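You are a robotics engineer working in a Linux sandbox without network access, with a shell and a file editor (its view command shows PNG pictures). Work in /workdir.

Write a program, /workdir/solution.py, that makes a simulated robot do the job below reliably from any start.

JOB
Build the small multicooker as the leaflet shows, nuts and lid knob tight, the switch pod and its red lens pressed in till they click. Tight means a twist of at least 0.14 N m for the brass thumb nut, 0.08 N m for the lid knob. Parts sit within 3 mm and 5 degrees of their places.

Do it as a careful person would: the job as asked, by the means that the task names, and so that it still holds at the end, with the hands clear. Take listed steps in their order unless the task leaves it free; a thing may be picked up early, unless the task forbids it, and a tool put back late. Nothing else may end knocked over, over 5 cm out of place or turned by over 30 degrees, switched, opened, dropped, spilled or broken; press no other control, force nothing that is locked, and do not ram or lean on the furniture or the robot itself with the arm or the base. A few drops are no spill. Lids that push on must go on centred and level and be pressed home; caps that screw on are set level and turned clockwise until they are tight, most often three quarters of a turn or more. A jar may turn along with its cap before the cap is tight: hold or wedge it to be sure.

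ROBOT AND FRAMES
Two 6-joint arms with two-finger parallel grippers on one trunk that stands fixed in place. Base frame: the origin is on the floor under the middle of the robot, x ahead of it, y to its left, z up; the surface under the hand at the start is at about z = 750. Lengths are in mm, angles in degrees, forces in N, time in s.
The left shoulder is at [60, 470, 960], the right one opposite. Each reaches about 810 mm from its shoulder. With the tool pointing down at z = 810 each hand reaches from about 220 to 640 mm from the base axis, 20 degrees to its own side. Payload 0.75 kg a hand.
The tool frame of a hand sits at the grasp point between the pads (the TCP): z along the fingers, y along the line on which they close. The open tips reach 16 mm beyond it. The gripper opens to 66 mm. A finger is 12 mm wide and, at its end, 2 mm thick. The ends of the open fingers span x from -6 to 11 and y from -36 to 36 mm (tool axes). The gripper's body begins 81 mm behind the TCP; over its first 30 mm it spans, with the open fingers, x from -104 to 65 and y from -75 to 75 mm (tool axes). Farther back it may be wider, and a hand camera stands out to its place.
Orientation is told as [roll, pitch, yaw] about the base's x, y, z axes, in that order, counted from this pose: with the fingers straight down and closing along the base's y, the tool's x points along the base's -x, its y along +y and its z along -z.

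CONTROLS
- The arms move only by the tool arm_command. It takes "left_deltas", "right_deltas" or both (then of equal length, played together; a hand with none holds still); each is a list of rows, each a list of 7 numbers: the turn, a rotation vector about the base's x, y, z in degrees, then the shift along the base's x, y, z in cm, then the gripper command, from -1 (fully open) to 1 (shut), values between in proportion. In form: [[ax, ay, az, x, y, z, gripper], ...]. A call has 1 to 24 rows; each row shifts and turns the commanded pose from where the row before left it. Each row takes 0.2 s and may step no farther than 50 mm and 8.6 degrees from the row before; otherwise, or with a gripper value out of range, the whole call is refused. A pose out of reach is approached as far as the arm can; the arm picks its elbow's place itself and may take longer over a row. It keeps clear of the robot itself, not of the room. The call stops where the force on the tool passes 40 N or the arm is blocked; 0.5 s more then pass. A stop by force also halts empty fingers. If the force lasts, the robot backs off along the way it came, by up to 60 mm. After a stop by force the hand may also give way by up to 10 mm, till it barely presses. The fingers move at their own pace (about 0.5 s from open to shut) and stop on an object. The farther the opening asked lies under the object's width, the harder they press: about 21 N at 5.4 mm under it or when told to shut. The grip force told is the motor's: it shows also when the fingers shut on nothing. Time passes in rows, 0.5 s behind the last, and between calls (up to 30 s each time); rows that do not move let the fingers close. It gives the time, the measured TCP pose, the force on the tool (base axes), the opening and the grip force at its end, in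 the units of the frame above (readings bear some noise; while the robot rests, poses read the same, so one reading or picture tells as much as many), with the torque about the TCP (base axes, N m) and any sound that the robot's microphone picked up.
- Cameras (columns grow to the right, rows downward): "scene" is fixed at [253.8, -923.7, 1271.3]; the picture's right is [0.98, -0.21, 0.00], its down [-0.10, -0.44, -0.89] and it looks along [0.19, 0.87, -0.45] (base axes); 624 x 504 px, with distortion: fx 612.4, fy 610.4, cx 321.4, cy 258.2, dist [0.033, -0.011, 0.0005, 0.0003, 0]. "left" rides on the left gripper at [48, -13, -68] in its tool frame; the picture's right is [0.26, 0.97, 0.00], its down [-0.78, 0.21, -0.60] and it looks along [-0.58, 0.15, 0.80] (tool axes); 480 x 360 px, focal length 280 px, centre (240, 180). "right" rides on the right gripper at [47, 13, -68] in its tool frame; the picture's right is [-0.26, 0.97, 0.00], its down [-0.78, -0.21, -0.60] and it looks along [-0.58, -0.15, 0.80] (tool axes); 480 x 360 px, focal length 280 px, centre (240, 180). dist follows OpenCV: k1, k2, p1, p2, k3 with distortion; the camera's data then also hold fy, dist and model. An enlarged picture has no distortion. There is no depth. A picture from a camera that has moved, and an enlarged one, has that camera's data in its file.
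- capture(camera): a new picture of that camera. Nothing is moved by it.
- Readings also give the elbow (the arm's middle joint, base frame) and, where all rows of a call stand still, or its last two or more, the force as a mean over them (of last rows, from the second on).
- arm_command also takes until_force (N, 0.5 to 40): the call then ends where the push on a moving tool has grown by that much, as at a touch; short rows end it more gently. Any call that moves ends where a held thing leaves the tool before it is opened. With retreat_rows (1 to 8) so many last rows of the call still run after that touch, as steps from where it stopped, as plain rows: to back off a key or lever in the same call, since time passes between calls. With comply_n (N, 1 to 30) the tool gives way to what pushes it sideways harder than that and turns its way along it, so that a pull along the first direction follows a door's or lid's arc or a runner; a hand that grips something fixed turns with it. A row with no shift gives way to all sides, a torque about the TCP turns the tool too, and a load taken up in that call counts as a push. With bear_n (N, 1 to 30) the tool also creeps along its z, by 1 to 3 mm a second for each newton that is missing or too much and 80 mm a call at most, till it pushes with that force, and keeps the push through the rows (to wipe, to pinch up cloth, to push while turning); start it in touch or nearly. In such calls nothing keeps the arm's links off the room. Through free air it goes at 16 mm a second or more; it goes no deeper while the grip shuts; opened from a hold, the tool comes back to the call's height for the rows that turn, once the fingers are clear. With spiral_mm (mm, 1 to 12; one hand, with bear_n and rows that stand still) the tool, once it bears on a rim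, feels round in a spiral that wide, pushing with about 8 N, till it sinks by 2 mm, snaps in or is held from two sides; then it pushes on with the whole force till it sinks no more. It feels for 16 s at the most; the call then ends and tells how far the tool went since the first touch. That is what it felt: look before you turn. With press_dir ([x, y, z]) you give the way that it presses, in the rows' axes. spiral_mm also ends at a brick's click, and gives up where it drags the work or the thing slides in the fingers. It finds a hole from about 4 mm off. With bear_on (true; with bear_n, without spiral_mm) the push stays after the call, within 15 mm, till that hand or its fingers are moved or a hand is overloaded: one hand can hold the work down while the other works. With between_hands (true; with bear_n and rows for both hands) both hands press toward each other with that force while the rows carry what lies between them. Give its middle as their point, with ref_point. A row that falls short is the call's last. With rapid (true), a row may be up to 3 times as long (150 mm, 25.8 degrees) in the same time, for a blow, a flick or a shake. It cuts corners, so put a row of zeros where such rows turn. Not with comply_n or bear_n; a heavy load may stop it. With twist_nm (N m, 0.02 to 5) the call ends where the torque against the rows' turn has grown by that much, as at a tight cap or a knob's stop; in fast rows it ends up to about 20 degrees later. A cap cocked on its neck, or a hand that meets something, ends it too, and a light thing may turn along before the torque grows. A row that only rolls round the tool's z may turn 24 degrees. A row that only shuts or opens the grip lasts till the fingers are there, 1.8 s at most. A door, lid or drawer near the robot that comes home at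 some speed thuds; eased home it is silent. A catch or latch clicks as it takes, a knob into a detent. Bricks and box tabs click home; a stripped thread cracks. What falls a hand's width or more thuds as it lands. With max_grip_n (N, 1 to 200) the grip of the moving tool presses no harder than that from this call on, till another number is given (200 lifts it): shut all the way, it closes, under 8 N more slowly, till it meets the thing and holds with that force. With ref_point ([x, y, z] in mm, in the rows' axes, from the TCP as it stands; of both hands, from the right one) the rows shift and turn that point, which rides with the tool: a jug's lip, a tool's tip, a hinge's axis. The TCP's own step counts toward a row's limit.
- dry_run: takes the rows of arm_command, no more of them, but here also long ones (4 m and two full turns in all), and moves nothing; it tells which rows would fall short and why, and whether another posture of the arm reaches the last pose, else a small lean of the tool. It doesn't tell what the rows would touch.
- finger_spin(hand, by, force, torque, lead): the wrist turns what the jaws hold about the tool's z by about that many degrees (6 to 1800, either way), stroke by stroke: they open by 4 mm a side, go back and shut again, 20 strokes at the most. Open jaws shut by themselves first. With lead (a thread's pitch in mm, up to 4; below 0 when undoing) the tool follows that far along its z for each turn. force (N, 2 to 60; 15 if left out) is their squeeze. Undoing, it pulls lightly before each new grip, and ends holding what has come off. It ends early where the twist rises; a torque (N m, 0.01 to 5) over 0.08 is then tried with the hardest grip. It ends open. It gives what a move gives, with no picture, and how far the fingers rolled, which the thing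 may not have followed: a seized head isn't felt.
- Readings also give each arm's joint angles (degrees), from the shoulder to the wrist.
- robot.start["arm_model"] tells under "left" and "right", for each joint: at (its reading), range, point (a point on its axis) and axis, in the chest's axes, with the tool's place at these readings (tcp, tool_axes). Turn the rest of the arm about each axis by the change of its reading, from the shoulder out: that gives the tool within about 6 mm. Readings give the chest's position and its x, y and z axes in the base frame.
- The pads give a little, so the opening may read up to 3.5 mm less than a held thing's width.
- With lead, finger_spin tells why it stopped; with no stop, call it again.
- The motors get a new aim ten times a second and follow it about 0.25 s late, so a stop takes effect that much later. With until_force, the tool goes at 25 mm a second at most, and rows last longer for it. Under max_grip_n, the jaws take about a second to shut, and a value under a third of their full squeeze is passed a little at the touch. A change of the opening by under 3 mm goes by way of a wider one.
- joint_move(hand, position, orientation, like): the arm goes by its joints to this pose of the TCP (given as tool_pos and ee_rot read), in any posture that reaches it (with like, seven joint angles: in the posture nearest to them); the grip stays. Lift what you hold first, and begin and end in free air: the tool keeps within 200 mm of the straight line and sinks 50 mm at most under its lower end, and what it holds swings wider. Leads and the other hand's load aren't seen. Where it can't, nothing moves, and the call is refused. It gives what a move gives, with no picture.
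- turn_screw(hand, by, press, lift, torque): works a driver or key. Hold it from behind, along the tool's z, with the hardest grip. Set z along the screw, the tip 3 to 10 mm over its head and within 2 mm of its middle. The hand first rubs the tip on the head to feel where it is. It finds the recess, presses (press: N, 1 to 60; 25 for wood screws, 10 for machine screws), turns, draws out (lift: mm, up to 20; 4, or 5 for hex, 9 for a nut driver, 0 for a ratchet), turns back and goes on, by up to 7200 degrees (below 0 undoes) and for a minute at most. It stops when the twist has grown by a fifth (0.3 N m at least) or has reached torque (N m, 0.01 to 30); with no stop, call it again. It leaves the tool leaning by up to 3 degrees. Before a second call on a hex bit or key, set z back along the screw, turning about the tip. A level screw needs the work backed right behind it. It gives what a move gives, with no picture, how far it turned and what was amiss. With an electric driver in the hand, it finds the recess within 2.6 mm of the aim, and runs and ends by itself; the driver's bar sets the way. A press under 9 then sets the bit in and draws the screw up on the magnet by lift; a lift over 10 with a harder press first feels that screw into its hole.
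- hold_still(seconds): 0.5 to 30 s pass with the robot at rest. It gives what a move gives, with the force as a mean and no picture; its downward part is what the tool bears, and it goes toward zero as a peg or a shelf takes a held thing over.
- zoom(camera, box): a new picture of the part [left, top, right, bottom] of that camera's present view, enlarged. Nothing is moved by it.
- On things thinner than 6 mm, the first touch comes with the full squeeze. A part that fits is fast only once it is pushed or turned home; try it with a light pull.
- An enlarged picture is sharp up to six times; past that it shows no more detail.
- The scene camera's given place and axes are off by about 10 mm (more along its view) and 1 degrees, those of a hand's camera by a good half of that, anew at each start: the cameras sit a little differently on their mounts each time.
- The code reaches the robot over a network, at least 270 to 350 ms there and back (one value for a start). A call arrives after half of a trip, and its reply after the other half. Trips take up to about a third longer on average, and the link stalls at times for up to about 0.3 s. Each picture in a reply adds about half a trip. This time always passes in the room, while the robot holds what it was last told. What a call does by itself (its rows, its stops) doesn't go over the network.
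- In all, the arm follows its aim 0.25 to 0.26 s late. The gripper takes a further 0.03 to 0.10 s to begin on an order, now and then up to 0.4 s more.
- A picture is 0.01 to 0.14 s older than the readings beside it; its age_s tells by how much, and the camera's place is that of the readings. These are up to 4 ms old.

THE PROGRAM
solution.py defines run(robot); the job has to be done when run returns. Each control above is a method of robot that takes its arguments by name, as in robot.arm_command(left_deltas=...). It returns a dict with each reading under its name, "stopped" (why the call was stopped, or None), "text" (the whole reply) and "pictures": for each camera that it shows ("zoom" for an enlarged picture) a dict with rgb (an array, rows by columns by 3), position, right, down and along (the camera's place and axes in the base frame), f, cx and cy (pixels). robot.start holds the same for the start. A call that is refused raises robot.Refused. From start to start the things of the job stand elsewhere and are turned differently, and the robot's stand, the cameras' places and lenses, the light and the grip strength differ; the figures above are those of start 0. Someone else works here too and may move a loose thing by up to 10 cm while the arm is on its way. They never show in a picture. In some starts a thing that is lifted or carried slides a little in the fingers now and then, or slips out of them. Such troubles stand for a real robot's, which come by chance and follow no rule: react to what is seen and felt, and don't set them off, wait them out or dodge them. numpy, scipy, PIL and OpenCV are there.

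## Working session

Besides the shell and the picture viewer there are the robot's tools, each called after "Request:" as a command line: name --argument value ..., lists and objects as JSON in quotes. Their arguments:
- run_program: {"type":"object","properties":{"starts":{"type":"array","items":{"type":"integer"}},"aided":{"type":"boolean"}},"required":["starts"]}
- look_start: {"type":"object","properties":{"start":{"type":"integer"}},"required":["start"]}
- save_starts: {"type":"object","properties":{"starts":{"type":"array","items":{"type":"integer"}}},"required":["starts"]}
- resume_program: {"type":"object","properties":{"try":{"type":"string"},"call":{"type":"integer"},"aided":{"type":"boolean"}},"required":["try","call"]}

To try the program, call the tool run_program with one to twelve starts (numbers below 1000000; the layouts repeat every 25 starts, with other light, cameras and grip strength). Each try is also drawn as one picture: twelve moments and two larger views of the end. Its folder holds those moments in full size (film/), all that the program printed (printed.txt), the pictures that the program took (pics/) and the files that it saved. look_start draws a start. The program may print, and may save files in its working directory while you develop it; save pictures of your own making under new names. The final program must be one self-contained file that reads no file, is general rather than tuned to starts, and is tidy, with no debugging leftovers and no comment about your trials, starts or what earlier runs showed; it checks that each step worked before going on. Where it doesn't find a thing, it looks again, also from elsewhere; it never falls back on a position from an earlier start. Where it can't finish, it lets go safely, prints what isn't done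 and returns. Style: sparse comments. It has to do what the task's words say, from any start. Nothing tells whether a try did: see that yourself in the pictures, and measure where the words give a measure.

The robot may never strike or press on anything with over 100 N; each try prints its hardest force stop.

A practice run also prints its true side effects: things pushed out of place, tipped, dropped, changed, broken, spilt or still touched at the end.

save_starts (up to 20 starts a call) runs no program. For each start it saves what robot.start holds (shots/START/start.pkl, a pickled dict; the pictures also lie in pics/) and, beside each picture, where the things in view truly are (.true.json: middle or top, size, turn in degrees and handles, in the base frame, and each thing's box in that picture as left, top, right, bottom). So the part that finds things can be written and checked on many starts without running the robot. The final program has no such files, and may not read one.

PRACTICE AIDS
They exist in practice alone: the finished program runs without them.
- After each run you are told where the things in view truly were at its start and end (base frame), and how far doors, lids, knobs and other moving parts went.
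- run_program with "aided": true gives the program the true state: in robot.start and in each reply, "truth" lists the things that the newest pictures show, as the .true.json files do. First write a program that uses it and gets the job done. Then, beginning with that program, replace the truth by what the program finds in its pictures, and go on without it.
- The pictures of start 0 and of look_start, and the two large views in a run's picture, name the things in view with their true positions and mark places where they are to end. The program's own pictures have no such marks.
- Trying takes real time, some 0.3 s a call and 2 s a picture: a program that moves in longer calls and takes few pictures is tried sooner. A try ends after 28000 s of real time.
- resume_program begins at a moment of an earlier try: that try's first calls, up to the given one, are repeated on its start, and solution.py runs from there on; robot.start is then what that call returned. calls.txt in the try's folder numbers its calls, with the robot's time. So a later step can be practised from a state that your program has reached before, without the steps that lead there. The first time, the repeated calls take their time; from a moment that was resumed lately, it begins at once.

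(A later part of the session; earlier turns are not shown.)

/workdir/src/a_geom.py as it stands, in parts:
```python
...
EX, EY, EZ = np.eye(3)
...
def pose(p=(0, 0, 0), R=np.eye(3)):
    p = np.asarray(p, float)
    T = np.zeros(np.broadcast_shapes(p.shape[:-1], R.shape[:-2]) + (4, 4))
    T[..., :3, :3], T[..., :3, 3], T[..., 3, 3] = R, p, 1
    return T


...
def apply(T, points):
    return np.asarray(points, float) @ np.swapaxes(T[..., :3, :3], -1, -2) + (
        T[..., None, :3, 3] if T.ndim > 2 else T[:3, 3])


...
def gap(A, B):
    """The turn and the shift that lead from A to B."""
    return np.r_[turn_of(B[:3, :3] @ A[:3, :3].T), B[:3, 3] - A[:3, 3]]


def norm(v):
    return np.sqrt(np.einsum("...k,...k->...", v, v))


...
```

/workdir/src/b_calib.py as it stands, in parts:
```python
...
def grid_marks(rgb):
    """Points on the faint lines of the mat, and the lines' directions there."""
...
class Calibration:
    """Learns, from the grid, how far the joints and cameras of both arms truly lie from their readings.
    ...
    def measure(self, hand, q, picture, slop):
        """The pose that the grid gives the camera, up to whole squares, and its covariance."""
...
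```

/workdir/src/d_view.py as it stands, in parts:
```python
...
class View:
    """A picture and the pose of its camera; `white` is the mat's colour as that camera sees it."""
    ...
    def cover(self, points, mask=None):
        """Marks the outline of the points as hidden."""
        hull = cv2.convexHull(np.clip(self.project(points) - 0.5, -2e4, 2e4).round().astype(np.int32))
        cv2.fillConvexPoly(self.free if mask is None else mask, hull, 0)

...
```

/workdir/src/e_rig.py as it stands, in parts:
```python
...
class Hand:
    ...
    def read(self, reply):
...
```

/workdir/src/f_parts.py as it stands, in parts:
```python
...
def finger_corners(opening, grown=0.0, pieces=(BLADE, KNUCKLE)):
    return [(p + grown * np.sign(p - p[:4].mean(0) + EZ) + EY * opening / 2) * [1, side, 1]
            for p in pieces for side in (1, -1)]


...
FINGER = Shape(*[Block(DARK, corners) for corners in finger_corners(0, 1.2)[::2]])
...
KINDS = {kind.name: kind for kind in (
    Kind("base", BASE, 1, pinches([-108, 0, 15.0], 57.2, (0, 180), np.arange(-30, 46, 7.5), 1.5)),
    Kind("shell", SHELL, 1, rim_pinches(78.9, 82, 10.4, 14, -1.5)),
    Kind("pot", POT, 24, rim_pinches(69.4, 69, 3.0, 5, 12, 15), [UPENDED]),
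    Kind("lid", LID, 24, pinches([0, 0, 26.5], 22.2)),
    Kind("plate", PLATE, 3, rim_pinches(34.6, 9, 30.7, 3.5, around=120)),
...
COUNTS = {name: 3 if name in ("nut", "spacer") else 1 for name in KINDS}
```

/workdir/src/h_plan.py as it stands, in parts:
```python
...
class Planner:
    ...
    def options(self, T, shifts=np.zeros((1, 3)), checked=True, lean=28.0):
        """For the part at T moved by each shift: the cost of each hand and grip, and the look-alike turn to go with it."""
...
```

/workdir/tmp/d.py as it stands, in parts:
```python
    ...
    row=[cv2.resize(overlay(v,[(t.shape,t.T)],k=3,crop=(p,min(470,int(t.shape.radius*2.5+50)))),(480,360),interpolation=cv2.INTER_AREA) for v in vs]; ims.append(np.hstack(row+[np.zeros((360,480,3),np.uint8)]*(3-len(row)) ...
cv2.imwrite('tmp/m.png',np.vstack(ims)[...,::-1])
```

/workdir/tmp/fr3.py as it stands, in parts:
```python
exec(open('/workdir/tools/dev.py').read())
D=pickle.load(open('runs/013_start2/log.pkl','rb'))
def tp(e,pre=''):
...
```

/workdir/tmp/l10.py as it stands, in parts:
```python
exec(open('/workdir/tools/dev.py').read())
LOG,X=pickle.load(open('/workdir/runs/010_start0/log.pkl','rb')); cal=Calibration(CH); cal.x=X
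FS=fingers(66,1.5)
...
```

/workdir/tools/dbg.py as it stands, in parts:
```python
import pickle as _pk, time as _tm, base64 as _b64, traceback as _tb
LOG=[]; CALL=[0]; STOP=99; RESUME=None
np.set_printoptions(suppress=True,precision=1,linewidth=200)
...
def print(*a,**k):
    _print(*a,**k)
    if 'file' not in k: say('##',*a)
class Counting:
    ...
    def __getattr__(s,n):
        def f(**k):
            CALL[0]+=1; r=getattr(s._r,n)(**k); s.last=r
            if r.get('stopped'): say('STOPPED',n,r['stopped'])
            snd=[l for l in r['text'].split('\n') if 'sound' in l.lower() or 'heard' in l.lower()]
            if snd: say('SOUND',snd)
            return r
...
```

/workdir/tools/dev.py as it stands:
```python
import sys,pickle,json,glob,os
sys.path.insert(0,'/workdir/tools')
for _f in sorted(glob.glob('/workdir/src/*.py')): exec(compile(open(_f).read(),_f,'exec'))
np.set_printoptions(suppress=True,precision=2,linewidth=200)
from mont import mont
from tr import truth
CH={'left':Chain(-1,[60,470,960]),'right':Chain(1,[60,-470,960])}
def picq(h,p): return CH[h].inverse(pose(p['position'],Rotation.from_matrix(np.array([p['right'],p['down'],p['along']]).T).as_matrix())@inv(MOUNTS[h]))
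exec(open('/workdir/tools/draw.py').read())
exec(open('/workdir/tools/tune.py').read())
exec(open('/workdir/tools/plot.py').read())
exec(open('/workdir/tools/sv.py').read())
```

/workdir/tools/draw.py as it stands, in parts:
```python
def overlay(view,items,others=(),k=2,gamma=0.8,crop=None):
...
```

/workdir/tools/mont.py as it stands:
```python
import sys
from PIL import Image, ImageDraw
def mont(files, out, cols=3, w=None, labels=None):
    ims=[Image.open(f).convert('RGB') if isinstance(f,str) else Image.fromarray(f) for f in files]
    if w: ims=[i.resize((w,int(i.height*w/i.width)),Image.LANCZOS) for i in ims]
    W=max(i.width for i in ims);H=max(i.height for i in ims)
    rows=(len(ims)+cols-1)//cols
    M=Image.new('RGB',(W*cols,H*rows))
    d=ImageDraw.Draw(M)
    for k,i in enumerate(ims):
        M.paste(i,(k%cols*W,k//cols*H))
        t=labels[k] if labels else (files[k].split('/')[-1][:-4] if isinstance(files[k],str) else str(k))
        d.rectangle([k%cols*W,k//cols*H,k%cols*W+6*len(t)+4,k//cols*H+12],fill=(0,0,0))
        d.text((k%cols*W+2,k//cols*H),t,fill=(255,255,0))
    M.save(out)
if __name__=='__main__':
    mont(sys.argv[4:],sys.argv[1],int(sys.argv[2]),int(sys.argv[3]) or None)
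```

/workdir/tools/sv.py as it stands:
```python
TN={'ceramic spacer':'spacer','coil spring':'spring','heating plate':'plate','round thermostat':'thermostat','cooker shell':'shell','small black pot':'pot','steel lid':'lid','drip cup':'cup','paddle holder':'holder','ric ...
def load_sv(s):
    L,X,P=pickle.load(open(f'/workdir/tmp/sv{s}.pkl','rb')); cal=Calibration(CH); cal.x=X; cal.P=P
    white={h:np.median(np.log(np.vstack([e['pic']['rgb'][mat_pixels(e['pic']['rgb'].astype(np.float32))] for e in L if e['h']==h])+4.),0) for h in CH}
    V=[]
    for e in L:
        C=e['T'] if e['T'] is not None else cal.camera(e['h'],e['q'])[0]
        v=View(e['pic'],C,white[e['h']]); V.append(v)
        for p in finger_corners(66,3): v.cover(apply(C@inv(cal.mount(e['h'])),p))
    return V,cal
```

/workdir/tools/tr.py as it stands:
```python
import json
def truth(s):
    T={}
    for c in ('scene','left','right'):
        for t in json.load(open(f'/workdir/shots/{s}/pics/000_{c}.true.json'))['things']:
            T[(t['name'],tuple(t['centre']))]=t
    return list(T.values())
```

Request:
run_program --starts '[0,1,3]'

```text
start 0: the program crashed; ended at 156 s after 70 calls; force stops 0; side effects: none; picture: runs/014_start0/film.png
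truly, at the start (base frame, mm): ceramic spacer middle [336.0, 174.0, 769.0], turned -58.0 degrees; ceramic spacer middle [300.0, 142.0, 769.0], turned -96.0 degrees; ceramic spacer middle [590.0, 161.0, 769.0], turned 115.0 degrees; coil spring middle [495.0, 175.0, 770.0], turned 6.0 degrees; heating plate middle [348.0, 380.0, 769.0], turned -90.0 degrees; round thermostat middle [387.0, 153.0, 774.0], turned 61.0 degrees; cooker shell middle [535.0, 332.0, 806.0], turned -90.0 degrees; small black pot middle [557.0, -160.0, 800.0], turned -166.0 degrees; steel lid middle [337.0, -390.0, 782.0], turned -115.0 degrees; drip cup middle [594.0, -439.0, 768.0], turned -92.0 degrees; paddle holder middle [613.0, -385.0, 785.0], turned -19.0 degrees; rice paddle middle [593.0, 29.0, 829.0], turned -90.0 degrees; brass thumb nut middle [430.0, -95.0, 771.0], turned 12.0 degrees; brass thumb nut middle [288.0, 22.0, 771.0], turned -64.0 degrees; brass thumb nut middle [406.0, -258.0, 771.0], turned 176.0 degrees; switch pod middle [596.0, -304.0, 785.0], turned -12.0 degrees
truly, at the end (base frame, mm): ceramic spacer middle [300.0, 142.0, 769.0], turned -96.0 degrees; ceramic spacer middle [590.0, 161.0, 769.0], turned 115.0 degrees; coil spring middle [495.0, 175.0, 770.0], turned 6.0 degrees; heating plate middle [348.0, 380.0, 769.0], turned -90.0 degrees; round thermostat middle [392.0, 281.0, 774.0], turned 31.0 degrees; cooker shell middle [535.0, 332.0, 806.0], turned -90.0 degrees; small black pot middle [557.0, -160.0, 800.0], turned -166.0 degrees; steel lid middle [337.0, -390.0, 782.0], turned -115.0 degrees; drip cup middle [594.0, -439.0, 768.0], turned -92.0 degrees; paddle holder middle [613.0, -385.0, 785.0], turned -19.0 degrees; rice paddle middle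 [593.0, 29.0, 829.0], turned -90.0 degrees; brass thumb nut middle [406.0, -258.0, 771.0], turned 176.0 degrees; switch pod middle [596.0, -304.0, 785.0], turned -12.0 degrees; pilot lens middle [246.0, 46.0, 760.0], turned 139.0 degrees; lid knob middle [290.0, -157.0, 774.0], turned 53.0 degrees; cooker base middle [389.0, 81.0, 785.0], turned -79.0 degrees
    ~~~~~~~~^^
  File "solution.py", line 2028, in work
    self.insist(self.build, step)
    ~~~~~~~~~~~^^^^^^^^^^^^^^^^^^
  File "solution.py", line 1868, in insist
    return action(*arguments)
  File "solution.py", line 2071, in g
    c=before(self,*a,**k) if before else None
      ~~~~~~^^^^^^^^^^^^^
  File "solution.py", line 2089, in <lambda>
    hook(Job,'build',lambda s,r,c,st:say('built',st.name),lambda s,st:(save(s,st.name),s.done<STOP or 1/0))
                                                                       ~~~~^^^^^^^^^^^
  File "solution.py", line 2077, in save
    _pk.dump(state(job),open('state_%d.pkl'%CALL[0],'wb')); say('=====',tag,'t=%.0f cpu=%.0f wall=%.0f'%(job.rig.reply['time_s'],_tm.process_time(),_tm.time()-T0))
                                                                                                         ~~~~~~~~~~~~~^^^^^^^^^^
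KeyError: 'time_s'

Traceback (most recent call last):
  File "solution.py", line 2123, in run
    if job.world: save(job,'end')
                  ~~~~^^^^^^^^^^^
  File "solution.py", line 2077, in save
    _pk.dump(state(job),open('state_%d.pkl'%CALL[0],'wb')); say('=====',tag,'t=%.0f cpu=%.0f wall=%.0f'%(job.rig.reply['time_s'],_tm.process_time(),_tm.time()-T0))
                                                                                                         ~~~~~~~~~~~~~^^^^^^^^^^
KeyError: 'time_s'

start 1: the program crashed; ended at 83 s after 28 calls; force stops 0; side effects: none; picture: runs/014_start1/film.png
truly, at the start (base frame, mm): ceramic spacer middle [293.0, -115.0, 757.0], turned 77.0 degrees; ceramic spacer middle [298.0, 87.0, 757.0], turned -76.0 degrees; ceramic spacer middle [418.0, 103.0, 769.0], turned -144.0 degrees; coil spring middle [299.0, 162.0, 761.0], turned 85.0 degrees; heating plate middle [457.0, 385.0, 769.0], turned -115.0 degrees; round thermostat middle [496.0, 135.0, 774.0], turned 164.0 degrees; cooker shell middle [649.0, 217.0, 806.0], turned 94.0 degrees; small black pot middle [590.0, -225.0, 800.0], turned -90.0 degrees; steel lid middle [410.0, -397.0, 782.0], turned 14.0 degrees; drip cup middle [719.0, -365.0, 768.0], turned -57.0 degrees; paddle holder middle [652.0, -449.0, 785.0], turned -15.0 degrees; rice paddle middle [643.0, -21.0, 829.0], turned -90.0 degrees; brass thumb nut middle [344.0, 104.0, 771.0], turned -52.0 degrees; brass thumb nut middle [327.0, 18.0, 771.0], turned 28.0 degrees; brass thumb nut middle [545.0, -403.0, 771.0], turned -168.0 degrees; switch pod middle [698.0, -121.0, 773.0], turned 89.0 degrees
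truly, at the end (base frame, mm): ceramic spacer middle [293.0, -115.0, 757.0], turned 77.0 degrees; ceramic spacer middle [298.0, 87.0, 757.0], turned -76.0 degrees; ceramic spacer middle [418.0, 103.0, 769.0], turned -144.0 degrees; coil spring middle [299.0, 162.0, 761.0], turned 85.0 degrees; heating plate middle [457.0, 385.0, 769.0], turned -115.0 degrees; round thermostat middle [496.0, 135.0, 774.0], turned 164.0 degrees; cooker shell middle [649.0, 217.0, 806.0], turned 94.0 degrees; small black pot middle [590.0, -225.0, 800.0], turned -90.0 degrees; steel lid middle [410.0, -397.0, 782.0], turned 14.0 degrees; drip cup middle [719.0, -365.0, 768.0], turned -57.0 degrees; paddle holder middle [652.0, -449.0, 785.0], turned -15.0 degrees; rice paddle middle [643.0, -21.0, 829.0], turned -90.0 degrees; brass thumb nut middle [344.0, 104.0, 771.0], turned -52.0 degrees; brass thumb nut middle [327.0, 18.0, 771.0], turned 28.0 degrees; brass thumb nut middle [545.0, -403.0, 771.0], turned -168.0 degrees; switch pod middle [698.0, -121.0, 773.0], turned 89.0 degrees
   ~~~~~~~~~~~^^^^^^^^^^^^^^^^^
  File "solution.py", line 1868, in insist
    return action(*arguments)
  File "solution.py", line 2071, in g
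    c=before(self,*a,**k) if before else None
      ~~~~~~^^^^^^^^^^^^^
  File "solution.py", line 2090, in <lambda>
    hook(Job,'place_base',lambda s,r,c:say('site',s.site[:3,3],heading(s.site[:3,0]).round(1),'origin',s.world.origin),lambda s:save(s,'base'))
                                                                                                                                ~~~~^^^^^^^^^^
  File "solution.py", line 2077, in save
    _pk.dump(state(job),open('state_%d.pkl'%CALL[0],'wb')); say('=====',tag,'t=%.0f cpu=%.0f wall=%.0f'%(job.rig.reply['time_s'],_tm.process_time(),_tm.time()-T0))
                                                                                                         ~~~~~~~~~~~~~^^^^^^^^^^
KeyError: 'time_s'

Traceback (most recent call last):
  File "solution.py", line 2123, in run
    if job.world: save(job,'end')
                  ~~~~^^^^^^^^^^^
  File "solution.py", line 2077, in save
    _pk.dump(state(job),open('state_%d.pkl'%CALL[0],'wb')); say('=====',tag,'t=%.0f cpu=%.0f wall=%.0f'%(job.rig.reply['time_s'],_tm.process_time(),_tm.time()-T0))
                                                                                                         ~~~~~~~~~~~~~^^^^^^^^^^
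KeyError: 'time_s'

start 3: the program crashed; ended at 127 s after 54 calls; force stops 0; side effects: none; picture: runs/014_start3/film.png
truly, at the start (base frame, mm): ceramic spacer middle [586.0, 153.0, 769.0], turned 160.0 degrees; ceramic spacer middle [261.0, 159.0, 757.0], turned 101.0 degrees; ceramic spacer middle [350.0, 273.0, 769.0], turned 32.0 degrees; coil spring middle [243.0, 268.0, 758.0], turned -110.0 degrees; heating plate middle [323.0, 394.0, 769.0], turned -69.0 degrees; round thermostat middle [650.0, 148.0, 762.0], turned 7.0 degrees; cooker shell middle [526.0, 322.0, 806.0], turned -99.0 degrees; small black pot middle [588.0, -204.0, 800.0], turned -80.0 degrees; steel lid middle [355.0, -325.0, 782.0], turned -90.0 degrees; drip cup middle [432.0, -180.0, 780.0], turned -164.0 degrees; paddle holder middle [567.0, -48.0, 785.0], turned 175.0 degrees; rice paddle middle [593.0, 29.0, 829.0], turned -90.0 degrees; brass thumb nut middle [257.0, 8.0, 759.0], turned 165.0 degrees; brass thumb nut middle [245.0, -167.0, 760.0], turned 82.0 degrees; brass thumb nut middle [346.0, -199.0, 771.0], turned 57.0 degrees; switch pod middle [610.0, -425.0, 781.0], turned 90.0 degrees
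truly, at the end (base frame, mm): ceramic spacer middle [586.0, 153.0, 769.0], turned 160.0 degrees; ceramic spacer middle [261.0, 159.0, 757.0], turned 101.0 degrees; ceramic spacer middle [350.0, 273.0, 769.0], turned 32.0 degrees; coil spring middle [243.0, 268.0, 758.0], turned -110.0 degrees; heating plate middle [323.0, 394.0, 769.0], turned -69.0 degrees; round thermostat middle [650.0, 148.0, 762.0], turned 7.0 degrees; cooker shell middle [526.0, 322.0, 806.0], turned -99.0 degrees; small black pot middle [588.0, -204.0, 800.0], turned -80.0 degrees; steel lid middle [355.0, -325.0, 782.0], turned -90.0 degrees; drip cup middle [432.0, -180.0, 780.0], turned -164.0 degrees; paddle holder middle [567.0, -48.0, 785.0], turned 175.0 degrees; rice paddle middle [593.0, 29.0, 829.0], turned -90.0 degrees; brass thumb nut middle [257.0, 8.0, 759.0], turned 165.0 degrees; brass thumb nut middle [245.0, -167.0, 760.0], turned 82.0 degrees; brass thumb nut middle [346.0, -199.0, 771.0], turned 57.0 degrees; switch pod middle [610.0, -425.0, 781.0], turned 90.0 degrees
    ~~~~~~~~^^
  File "solution.py", line 2028, in work
    self.insist(self.build, step)
    ~~~~~~~~~~~^^^^^^^^^^^^^^^^^^
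  File "solution.py", line 1868, in insist
    return action(*arguments)
  File "solution.py", line 2071, in g
    c=before(self,*a,**k) if before else None
      ~~~~~~^^^^^^^^^^^^^
  File "solution.py", line 2089, in <lambda>
    hook(Job,'build',lambda s,r,c,st:say('built',st.name),lambda s,st:(save(s,st.name),s.done<STOP or 1/0))
                                                                       ~~~~^^^^^^^^^^^
  File "solution.py", line 2077, in save
    _pk.dump(state(job),open('state_%d.pkl'%CALL[0],'wb')); say('=====',tag,'t=%.0f cpu=%.0f wall=%.0f'%(job.rig.reply['time_s'],_tm.process_time(),_tm.time()-T0))
                                                                                                         ~~~~~~~~~~~~~^^^^^^^^^^
KeyError: 'time_s'

Traceback (most recent call last):
  File "solution.py", line 2123, in run
    if job.world: save(job,'end')
                  ~~~~^^^^^^^^^^^
  File "solution.py", line 2077, in save
    _pk.dump(state(job),open('state_%d.pkl'%CALL[0],'wb')); say('=====',tag,'t=%.0f cpu=%.0f wall=%.0f'%(job.rig.reply['time_s'],_tm.process_time(),_tm.time()-T0))
                                                                                                         ~~~~~~~~~~~~~^^^^^^^^^^
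KeyError: 'time_s'
```

```bash
cd /workdir && sed -i "s/job.rig.reply\['time_s'\]/NOW[0]/g; s/^LOG=\[\]; CALL=\[0\]/LOG=[]; NOW=[0]; CALL=[0]/; s/; s.last=r$/; s.last=r; NOW[0]=r.get('time_s',NOW[0])/" tools/dbg.py; for s in 0 1 3; do echo "--- $s"; cut -c1-200 runs/014_start$s/trace.txt; done
```

```text
--- 0
  24   detect shell 0.39 [541. 330. 763.]
  24   detect pot 0.43 [ 560. -160.  761.]
  24 found [('base', 450, 30, 786, 1), ('shell', 540, 331, 807, 1), ('pot', 561, -160, 799, 1), ('lid', 342, -390, 783, 0), ('plate', 339, 380, 768, 0), ('paddle', 598, 30, 831, 3), ('holder', 617, -3
  24 ===== base t=46 cpu=39 wall=123
  24 PICK nut left [292.  22. 771.] tilt 0 -> [448. 450. 762.] tilt 0
  26 travel left [292.  22. 849.] err [-0.2 -0.1 -0.4 -3.2 -0.8  1.5]
  28   search 0.51 share 0.60
  28 confirm nut True [-0.4 -0.2 -0.  -0.7  0.5  2.6] tilt 0 drift [0. 0. 0. 0. 0. 0.]
  30   settle [-0.2 -2.1  2.9] 2
  33   settle [ 0.6 -0.8  0.5] 3
  34 picked True open 18.6 of 19.6
  35 travel left [447. 450. 802.] err [-0.1  0.   0.4  0.2 -0.1 -1.6]
  36   size_up 0.62 len 1277 [-0.4  0.9  0.1  0.4 -0.1 -0.2] open 18.6
  38   touch [ 0.1 -0.1 -0.1 -0.  -0.9  3.9] F [-2.7 -0.4 11. ]
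  40   touch [ 0.   0.1  0.  -1.4  1.  -1.1] F [ 0.1 -1.  -2.4]
  41 PICK thermostat left [391. 153. 774.] tilt 0 -> [398. 280. 762.] tilt 0
  42 travel left [394. 154. 855.] err [ 0.3 -0.2 -0.4 -0.1 -1.5  2. ]
  44   search 0.57 share 0.74
  44 confirm thermostat True [ 0.2 -0.5  0.   0.5  0.8 -1.3] tilt 0 drift [-0.2  0.1 -0.   0.2 -0.7 -1.1]
  47   settle [ 0.7 -1.6  0.7] 3
  50   settle [ 1.3 -0.5  1.1] 3
  51 picked True open 30.7 of 32.0
  52 travel left [399. 280. 807.] err [ 0.5  0.1  0.2 -1.1  4.7 -1.6]
  53   size_up 0.76 len 842 [-2.2  1.5  0.1 -0.5  0.4 -2.8] open 30.7
  55   touch [ 0.3  0.1 -0.1 -1.4  0.8  2.6] F [-2.7  0.9 11.9]
  57   touch [-0.   0.4  0.2 -1.5  0.3 -2.7] F [-1.3  0.  -3.1]
  58 PICK base left [450.  30. 786.] tilt 1 -> seat tilt 1
  59 travel left [344.  30. 849.] err [ 0.3 -0.  -0.3 -3.8 -2.6 -2.6]
  60 confirm base True [-0.1  0.6  0.1 -0.4  0.5  2. ] tilt 0 drift [0. 0. 0. 0. 0. 0.]
  61   settle [-5.1  0.1 -2.5] 1
  64   settle [ 0.9 -0.1  1.7] 3
  65 picked True open 57.2 of 57.2
  66   touch [-0.7 -0.8 -0.6  3.4 -2.3  3.7] F [ 6.4 -7.9  0.5]
  68   touch [ 0.2  0.1  0.1 -2.1  0.7 -0.9] F [ 0.9 -1.5 -2. ]
  70 confirm base False [ 0.  -0.2 -0.   0.8  0.2  4.9] tilt 0 drift [0. 0. 0. 0. 0. 0.]
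  70 site [414.1  86.8 763.9] 11.2 origin [449.6  30.  762. ]
  70 ##     ~~~~~~~~^^
  File "solution.py", line 2028, in work
    self.insist(self.build, step)
    ~~~~~~~~~~~^^^^^^^^^^^^^^^^^^
  File "solution.py", line 1868, in insist
    return action(*arguments)
  File "solution.py", line 2071, in g
    c=before(self,*a,**k) if before else None
      ~~~~~~^^^^^^^^^^^^^
  File "solution.py", line 2089, in <lambda>
    hook(Job,'build',lambda s,r,c,st:say('built',st.name),lambda s,st:(save(s,st.name),s.done<STOP or 1/0))
                                                                       ~~~~^^^^^^^^^^^
  File "solution.py", line 2077, in save
    _pk.dump(state(job),open('state_%d.pkl'%CALL[0],'wb')); say('=====',tag,'t=%.0f cpu=%.0f wall=%.0f'%(job.rig.reply['time_s'],_tm.process_time(),_tm.time()-T0))
                                                                                                         ~~~~~~~~~~~~~^^^^^^^^^^
KeyError: 'time_s'

--- 1
  24   detect cup 0.45 [ 721. -365.  750.]
  26 travel right [ 687. -362.  869.] err [-0.2  0.2 -0.1 -0.4  0.7  1.6]
  28 found [('base', 497, -21, 787, 0), ('shell', 649, 219, 807, 1), ('pot', 592, -226, 799, 1), ('lid', 412, -398, 783, 0), ('plate', 447, 390, 768, 0), ('paddle', 646, -21, 830, 6), ('holder', 654, 
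  28 ##    ~~~~~~~~~~~^^^^^^^^^^^^^^^^^
  File "solution.py", line 1868, in insist
    return action(*arguments)
  File "solution.py", line 2071, in g
    c=before(self,*a,**k) if before else None
      ~~~~~~^^^^^^^^^^^^^
  File "solution.py", line 2090, in <lambda>
    hook(Job,'place_base',lambda s,r,c:say('site',s.site[:3,3],heading(s.site[:3,0]).round(1),'origin',s.world.origin),lambda s:save(s,'base'))
                                                                                                                                ~~~~^^^^^^^^^^
  File "solution.py", line 2077, in save
    _pk.dump(state(job),open('state_%d.pkl'%CALL[0],'wb')); say('=====',tag,'t=%.0f cpu=%.0f wall=%.0f'%(job.rig.reply['time_s'],_tm.process_time(),_tm.time()-T0))
                                                                                                         ~~~~~~~~~~~~~^^^^^^^^^^
KeyError: 'time_s'

--- 3
  24   detect shell 0.40 [529. 320. 763.]
  24 found [('base', 448, 29, 787, 0), ('shell', 529, 320, 807, 1), ('pot', 590, -204, 799, 1), ('lid', 358, -326, 783, 1), ('plate', 314, 388, 768, 0), ('paddle', 597, 29, 831, 2), ('holder', 569, -4
  24 ===== base t=45 cpu=40 wall=123
  24 PICK knob left [278.  56. 774.] tilt 1 -> [446. 439. 762.] tilt 0
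  26 travel left [278.  57. 851.] err [ 0.1  0.  -0.2 -1.7 -0.6  3.2]
  28   search 0.50 share 0.54
  28 confirm knob True [ 0.5 -0.7  0.   0.7 -2.6  2. ] tilt 0 drift [0. 0. 0. 0. 0. 0.]
  31   settle [ 1.2 -1.3  1.1] 3
  34   settle [-0.1 -0.   1.8] 3
  35 picked True open 32.5 of 33.6
  36 travel left [446. 439. 804.] err [-0.1 -0.   0.1 -1.1  1.3  0.9]
  37   size_up 0.58 len 1395 [-1.   0.7 -0.1  0.5  0.6 -1.3] open 32.5
  39   touch [-0.2 -0.  -0.   0.6 -0.3  1.7] F [-6.6  0.2  4.9]
  41   touch [-0.  -0.1 -0.1  2.5 -0.4 -1.2] F [-0.8  0.2 -2.6]
  42 PICK base left [448.  29. 787.] tilt 0 -> seat tilt 0
  43 travel left [342.  30. 851.] err [ 0.4 -0.1 -0.4 -1.8 -1.9  4. ]
  44 confirm base True [ 0.1  0.3  0.   0.9 -1.5  1. ] tilt 0 drift [0. 0. 0. 0. 0. 0.]
  45   settle [-3.2 -1.8 -1.3] 1
  48   settle [ 0.1 -0.1  0.4] 3
  49 picked True open 56.8 of 57.2
  50   touch [-0.4 -0.4 -0.4  2.5 -2.1  1.1] F [ 5.2 -6.2 -1.9]
  52   touch [ 0.5  0.3 -0.  -2.2  1.6 -5. ] F [-0.7  0.4 -1.9]
  54 confirm base True [ 0.1 -0.1  0.1 -0.   2.4  3.8] tilt 0 drift [ 0.  -0.1  0.  -0.4  1.   0. ]
  54 site [390.4  89.  762.8] -0.4 origin [448.   29.3 762. ]
  54 ##     ~~~~~~~~^^
  File "solution.py", line 2028, in work
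    self.insist(self.build, step)
    ~~~~~~~~~~~^^^^^^^^^^^^^^^^^^
  File "solution.py", line 1868, in insist
    return action(*arguments)
  File "solution.py", line 2071, in g
    c=before(self,*a,**k) if before else None
      ~~~~~~^^^^^^^^^^^^^
  File "solution.py", line 2089, in <lambda>
    hook(Job,'build',lambda s,r,c,st:say('built',st.name),lambda s,st:(save(s,st.name),s.done<STOP or 1/0))
                                                                       ~~~~^^^^^^^^^^^
  File "solution.py", line 2077, in save
    _pk.dump(state(job),open('state_%d.pkl'%CALL[0],'wb')); say('=====',tag,'t=%.0f cpu=%.0f wall=%.0f'%(job.rig.reply['time_s'],_tm.process_time(),_tm.time()-T0))
                                                                                                         ~~~~~~~~~~~~~^^^^^^^^^^
KeyError: 'time_s'
```

```bash
cd /workdir && cat > tools/lg.py <<'E'
NAMES=[k.name for k in KINDS.values() for _ in range(COUNTS[k.name])]
def load_run(d):
    d=glob.glob('/workdir/runs/'+d)[0]; L=pickle.load(open(d+'/log.pkl','rb')); out={}
    st=sorted(glob.glob(d+'/state_*.pkl'),key=lambda f:int(f.split('_')[-1][:-4])); S=pickle.load(open(st[-1],'rb')) if st else None
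    for e in L:
        f=glob.glob(d+'/pics/%03d_*.png'%e['call'])
        if not f: continue
        e['file']=f[0]; e['dir']=d; out[e['call']]=e
    return out,S
def pic_of(e): return dict(rgb=np.ascontiguousarray(cv2.imread(e['file'])[...,::-1]),f=e['f'],cx=e['middle'][0],cy=e['middle'][1])
def view_of(e):
    v=View(pic_of(e),e['camera'],e['white'])
    if e['held'] is not None: v.hiders=[(FINGER,e['tool']@np.diag([1,s,1,1])@pose(EY*(e['opening']+1)/2)) for s in (1,-1)]
    else:
        for c in finger_corners(e['opening'],2.): v.cover(apply(e['tool'],c))
    return v
def items_of(e,nxt=None):
    Ts=list((nxt or e)['things'] or [])
    if e['held'] is not None: Ts[e['held']]=e['tool']@(nxt if nxt and nxt['held']==e['held'] else e)['hold']
    return [(KINDS[n].shape,T) for n,T in zip(NAMES,Ts) if T is not None]
def tile(ims,cols,name='tmp/m.png'):
    ims=list(ims)+[ims[0]*0]*(-len(ims)%cols)
    cv2.imwrite('/workdir/'+name,np.vstack([np.hstack(ims[i:i+cols]) for i in range(0,len(ims),cols)])[...,::-1])
def label(im,t): cv2.putText(im,str(t),(5,20),0,.6,(255,255,0),2); return im
E
echo "exec(open('/workdir/tools/lg.py').read())" >> tools/dev.py
cat > tools/show.py <<'E'
# show.py RUN call call ... : pictures with the model as believed at the next picture (suffix r = raw)
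exec(open('/workdir/tools/dev.py').read())
L,S=load_run(sys.argv[1]); ks=sorted(L); ims=[]
for a in sys.argv[2:]:
    k=int(a.rstrip('rb')); e=L[k]; nx=[L[j] for j in ks if j>k and L[j]['things'] and norm(gap(L[j]['camera'],e['camera']))>1e-3]
    it=[] if a.endswith('r') else items_of(e,None if a.endswith('b') else nx[0] if nx else dict(things=[t for t,_ in S['things']],held=None))
    ims.append(label(overlay(view_of(e),it,k=1),a))
tile(ims,min(3,len(ims)))
E
cat > tmp/a.py <<'E'
exec(open('/workdir/tools/dev.py').read())
for r in ('014_start0','014_start3'):
    L,S=load_run(r); cal=Calibration(CH); cal.x,cal.P=S['x'],S['P']; print(cal.x[:15],cal.x[15:30])
    for k,e in L.items():
        if e['f']>290: continue
        p=pic_of(e); q=e['q']
        if k<24: continue
        at,_=grid_marks(np.float32(p['rgb'])); m=cal.measure(e['hand'],q,p,cal.SLOP)
        print(k,len(at),None if m is None else (cal.options(e['hand'],q,m[0],m[1]+cal.SLOP)[0][:2],np.sqrt(np.diag(m[1]))))
E
python tmp/a.py; python tools/show.py 014_start0 27 28 36 53 60 70
```

```text
[ 0.12 -1.06  0.47 -0.03 -2.03  1.68  0.07  0.1  -0.24  0.01  0.33 -0.09  3.11  1.17  4.72] [-0.44  0.14 -0.19  1.15 -0.64  5.14 -0.01 -0.01  0.01  0.03  0.08 -0.27  6.    2.23 -3.12]
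27 592 None
[-1.37 -0.23  0.51  3.45 -0.71 -1.12 -0.01 -0.02 -0.24  0.02 -0.03 -0.46 -7.43  1.68  5.48] [-0.76 -0.11 -0.15  1.76 -0.18  2.51 -0.01  0.04  0.08  0.2   0.04  0.29  2.73  3.48 -3.47]
27 541 NoneTraceback (most recent call last):
  File "/workdir/tools/show.py", line 5, in <module>
    k=int(a.rstrip('rb')); e=L[k]; nx=[L[j] for j in ks if j>k and L[j]['things'] and norm(gap(L[j]['camera'],e['camera']))>1e-3]
                             ~^^^
KeyError: 36
```

View /workdir/tmp/m.png

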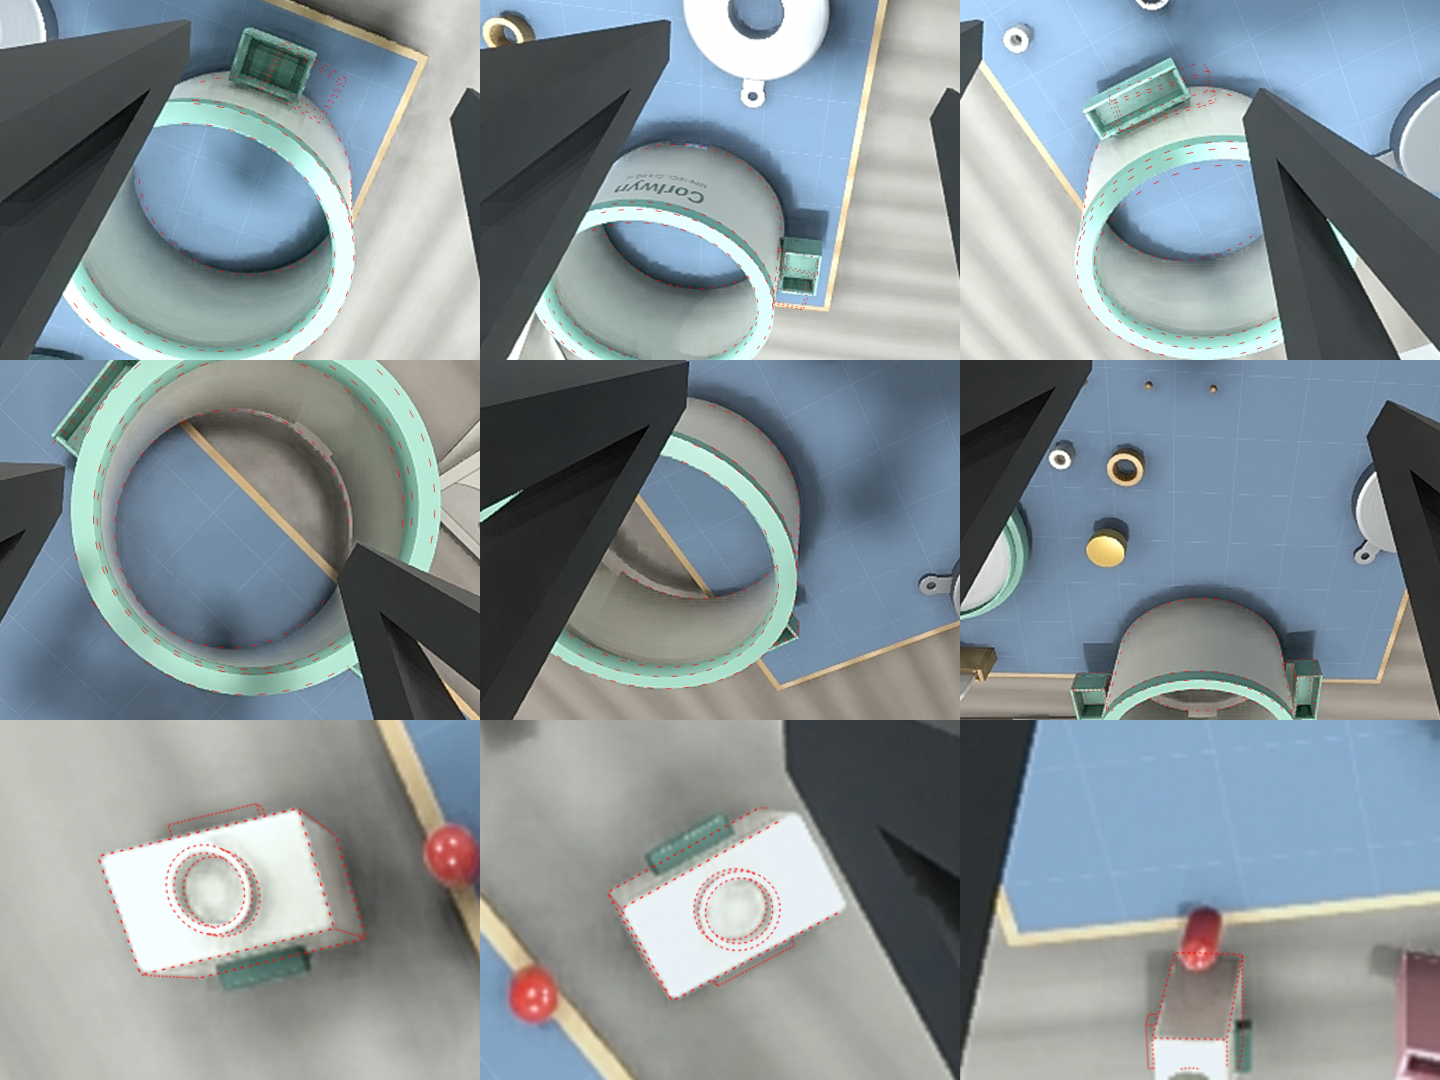

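```bash
cd /workdir && wc -l src/* tools/* && ls runs | tail -20
```

```text
   145 src/a_geom.py
   203 src/b_calib.py
   189 src/c_solids.py
   167 src/d_view.py
   162 src/e_rig.py
   199 src/f_parts.py
   253 src/g_world.py
   271 src/h_plan.py
   229 src/i_skills.py
   219 src/j_job.py
    42 tools/base0.py
     8 tools/build.py
    86 tools/dbg.py
    13 tools/dev.py
    11 tools/draw.py
     6 tools/ed.py
    10 tools/kin.py
    24 tools/lg.py
    17 tools/mont.py
    17 tools/plot.py
     8 tools/show.py
    10 tools/sv.py
     7 tools/tr.py
    55 tools/tune.py
    38 tools/x1.py
    35 tools/x2.py
    59 tools/x3.py
    25 tools/x4.py
    21 tools/x5.py
  2529 total
008_start10
008_start11
008_start2
008_start3
008_start4
008_start5
008_start6
008_start7
008_start8
008_start9
009_start2
009_start8
010_start0
010_start2
011_start2
012_start2
013_start2
014_start0
014_start1
014_start3
```

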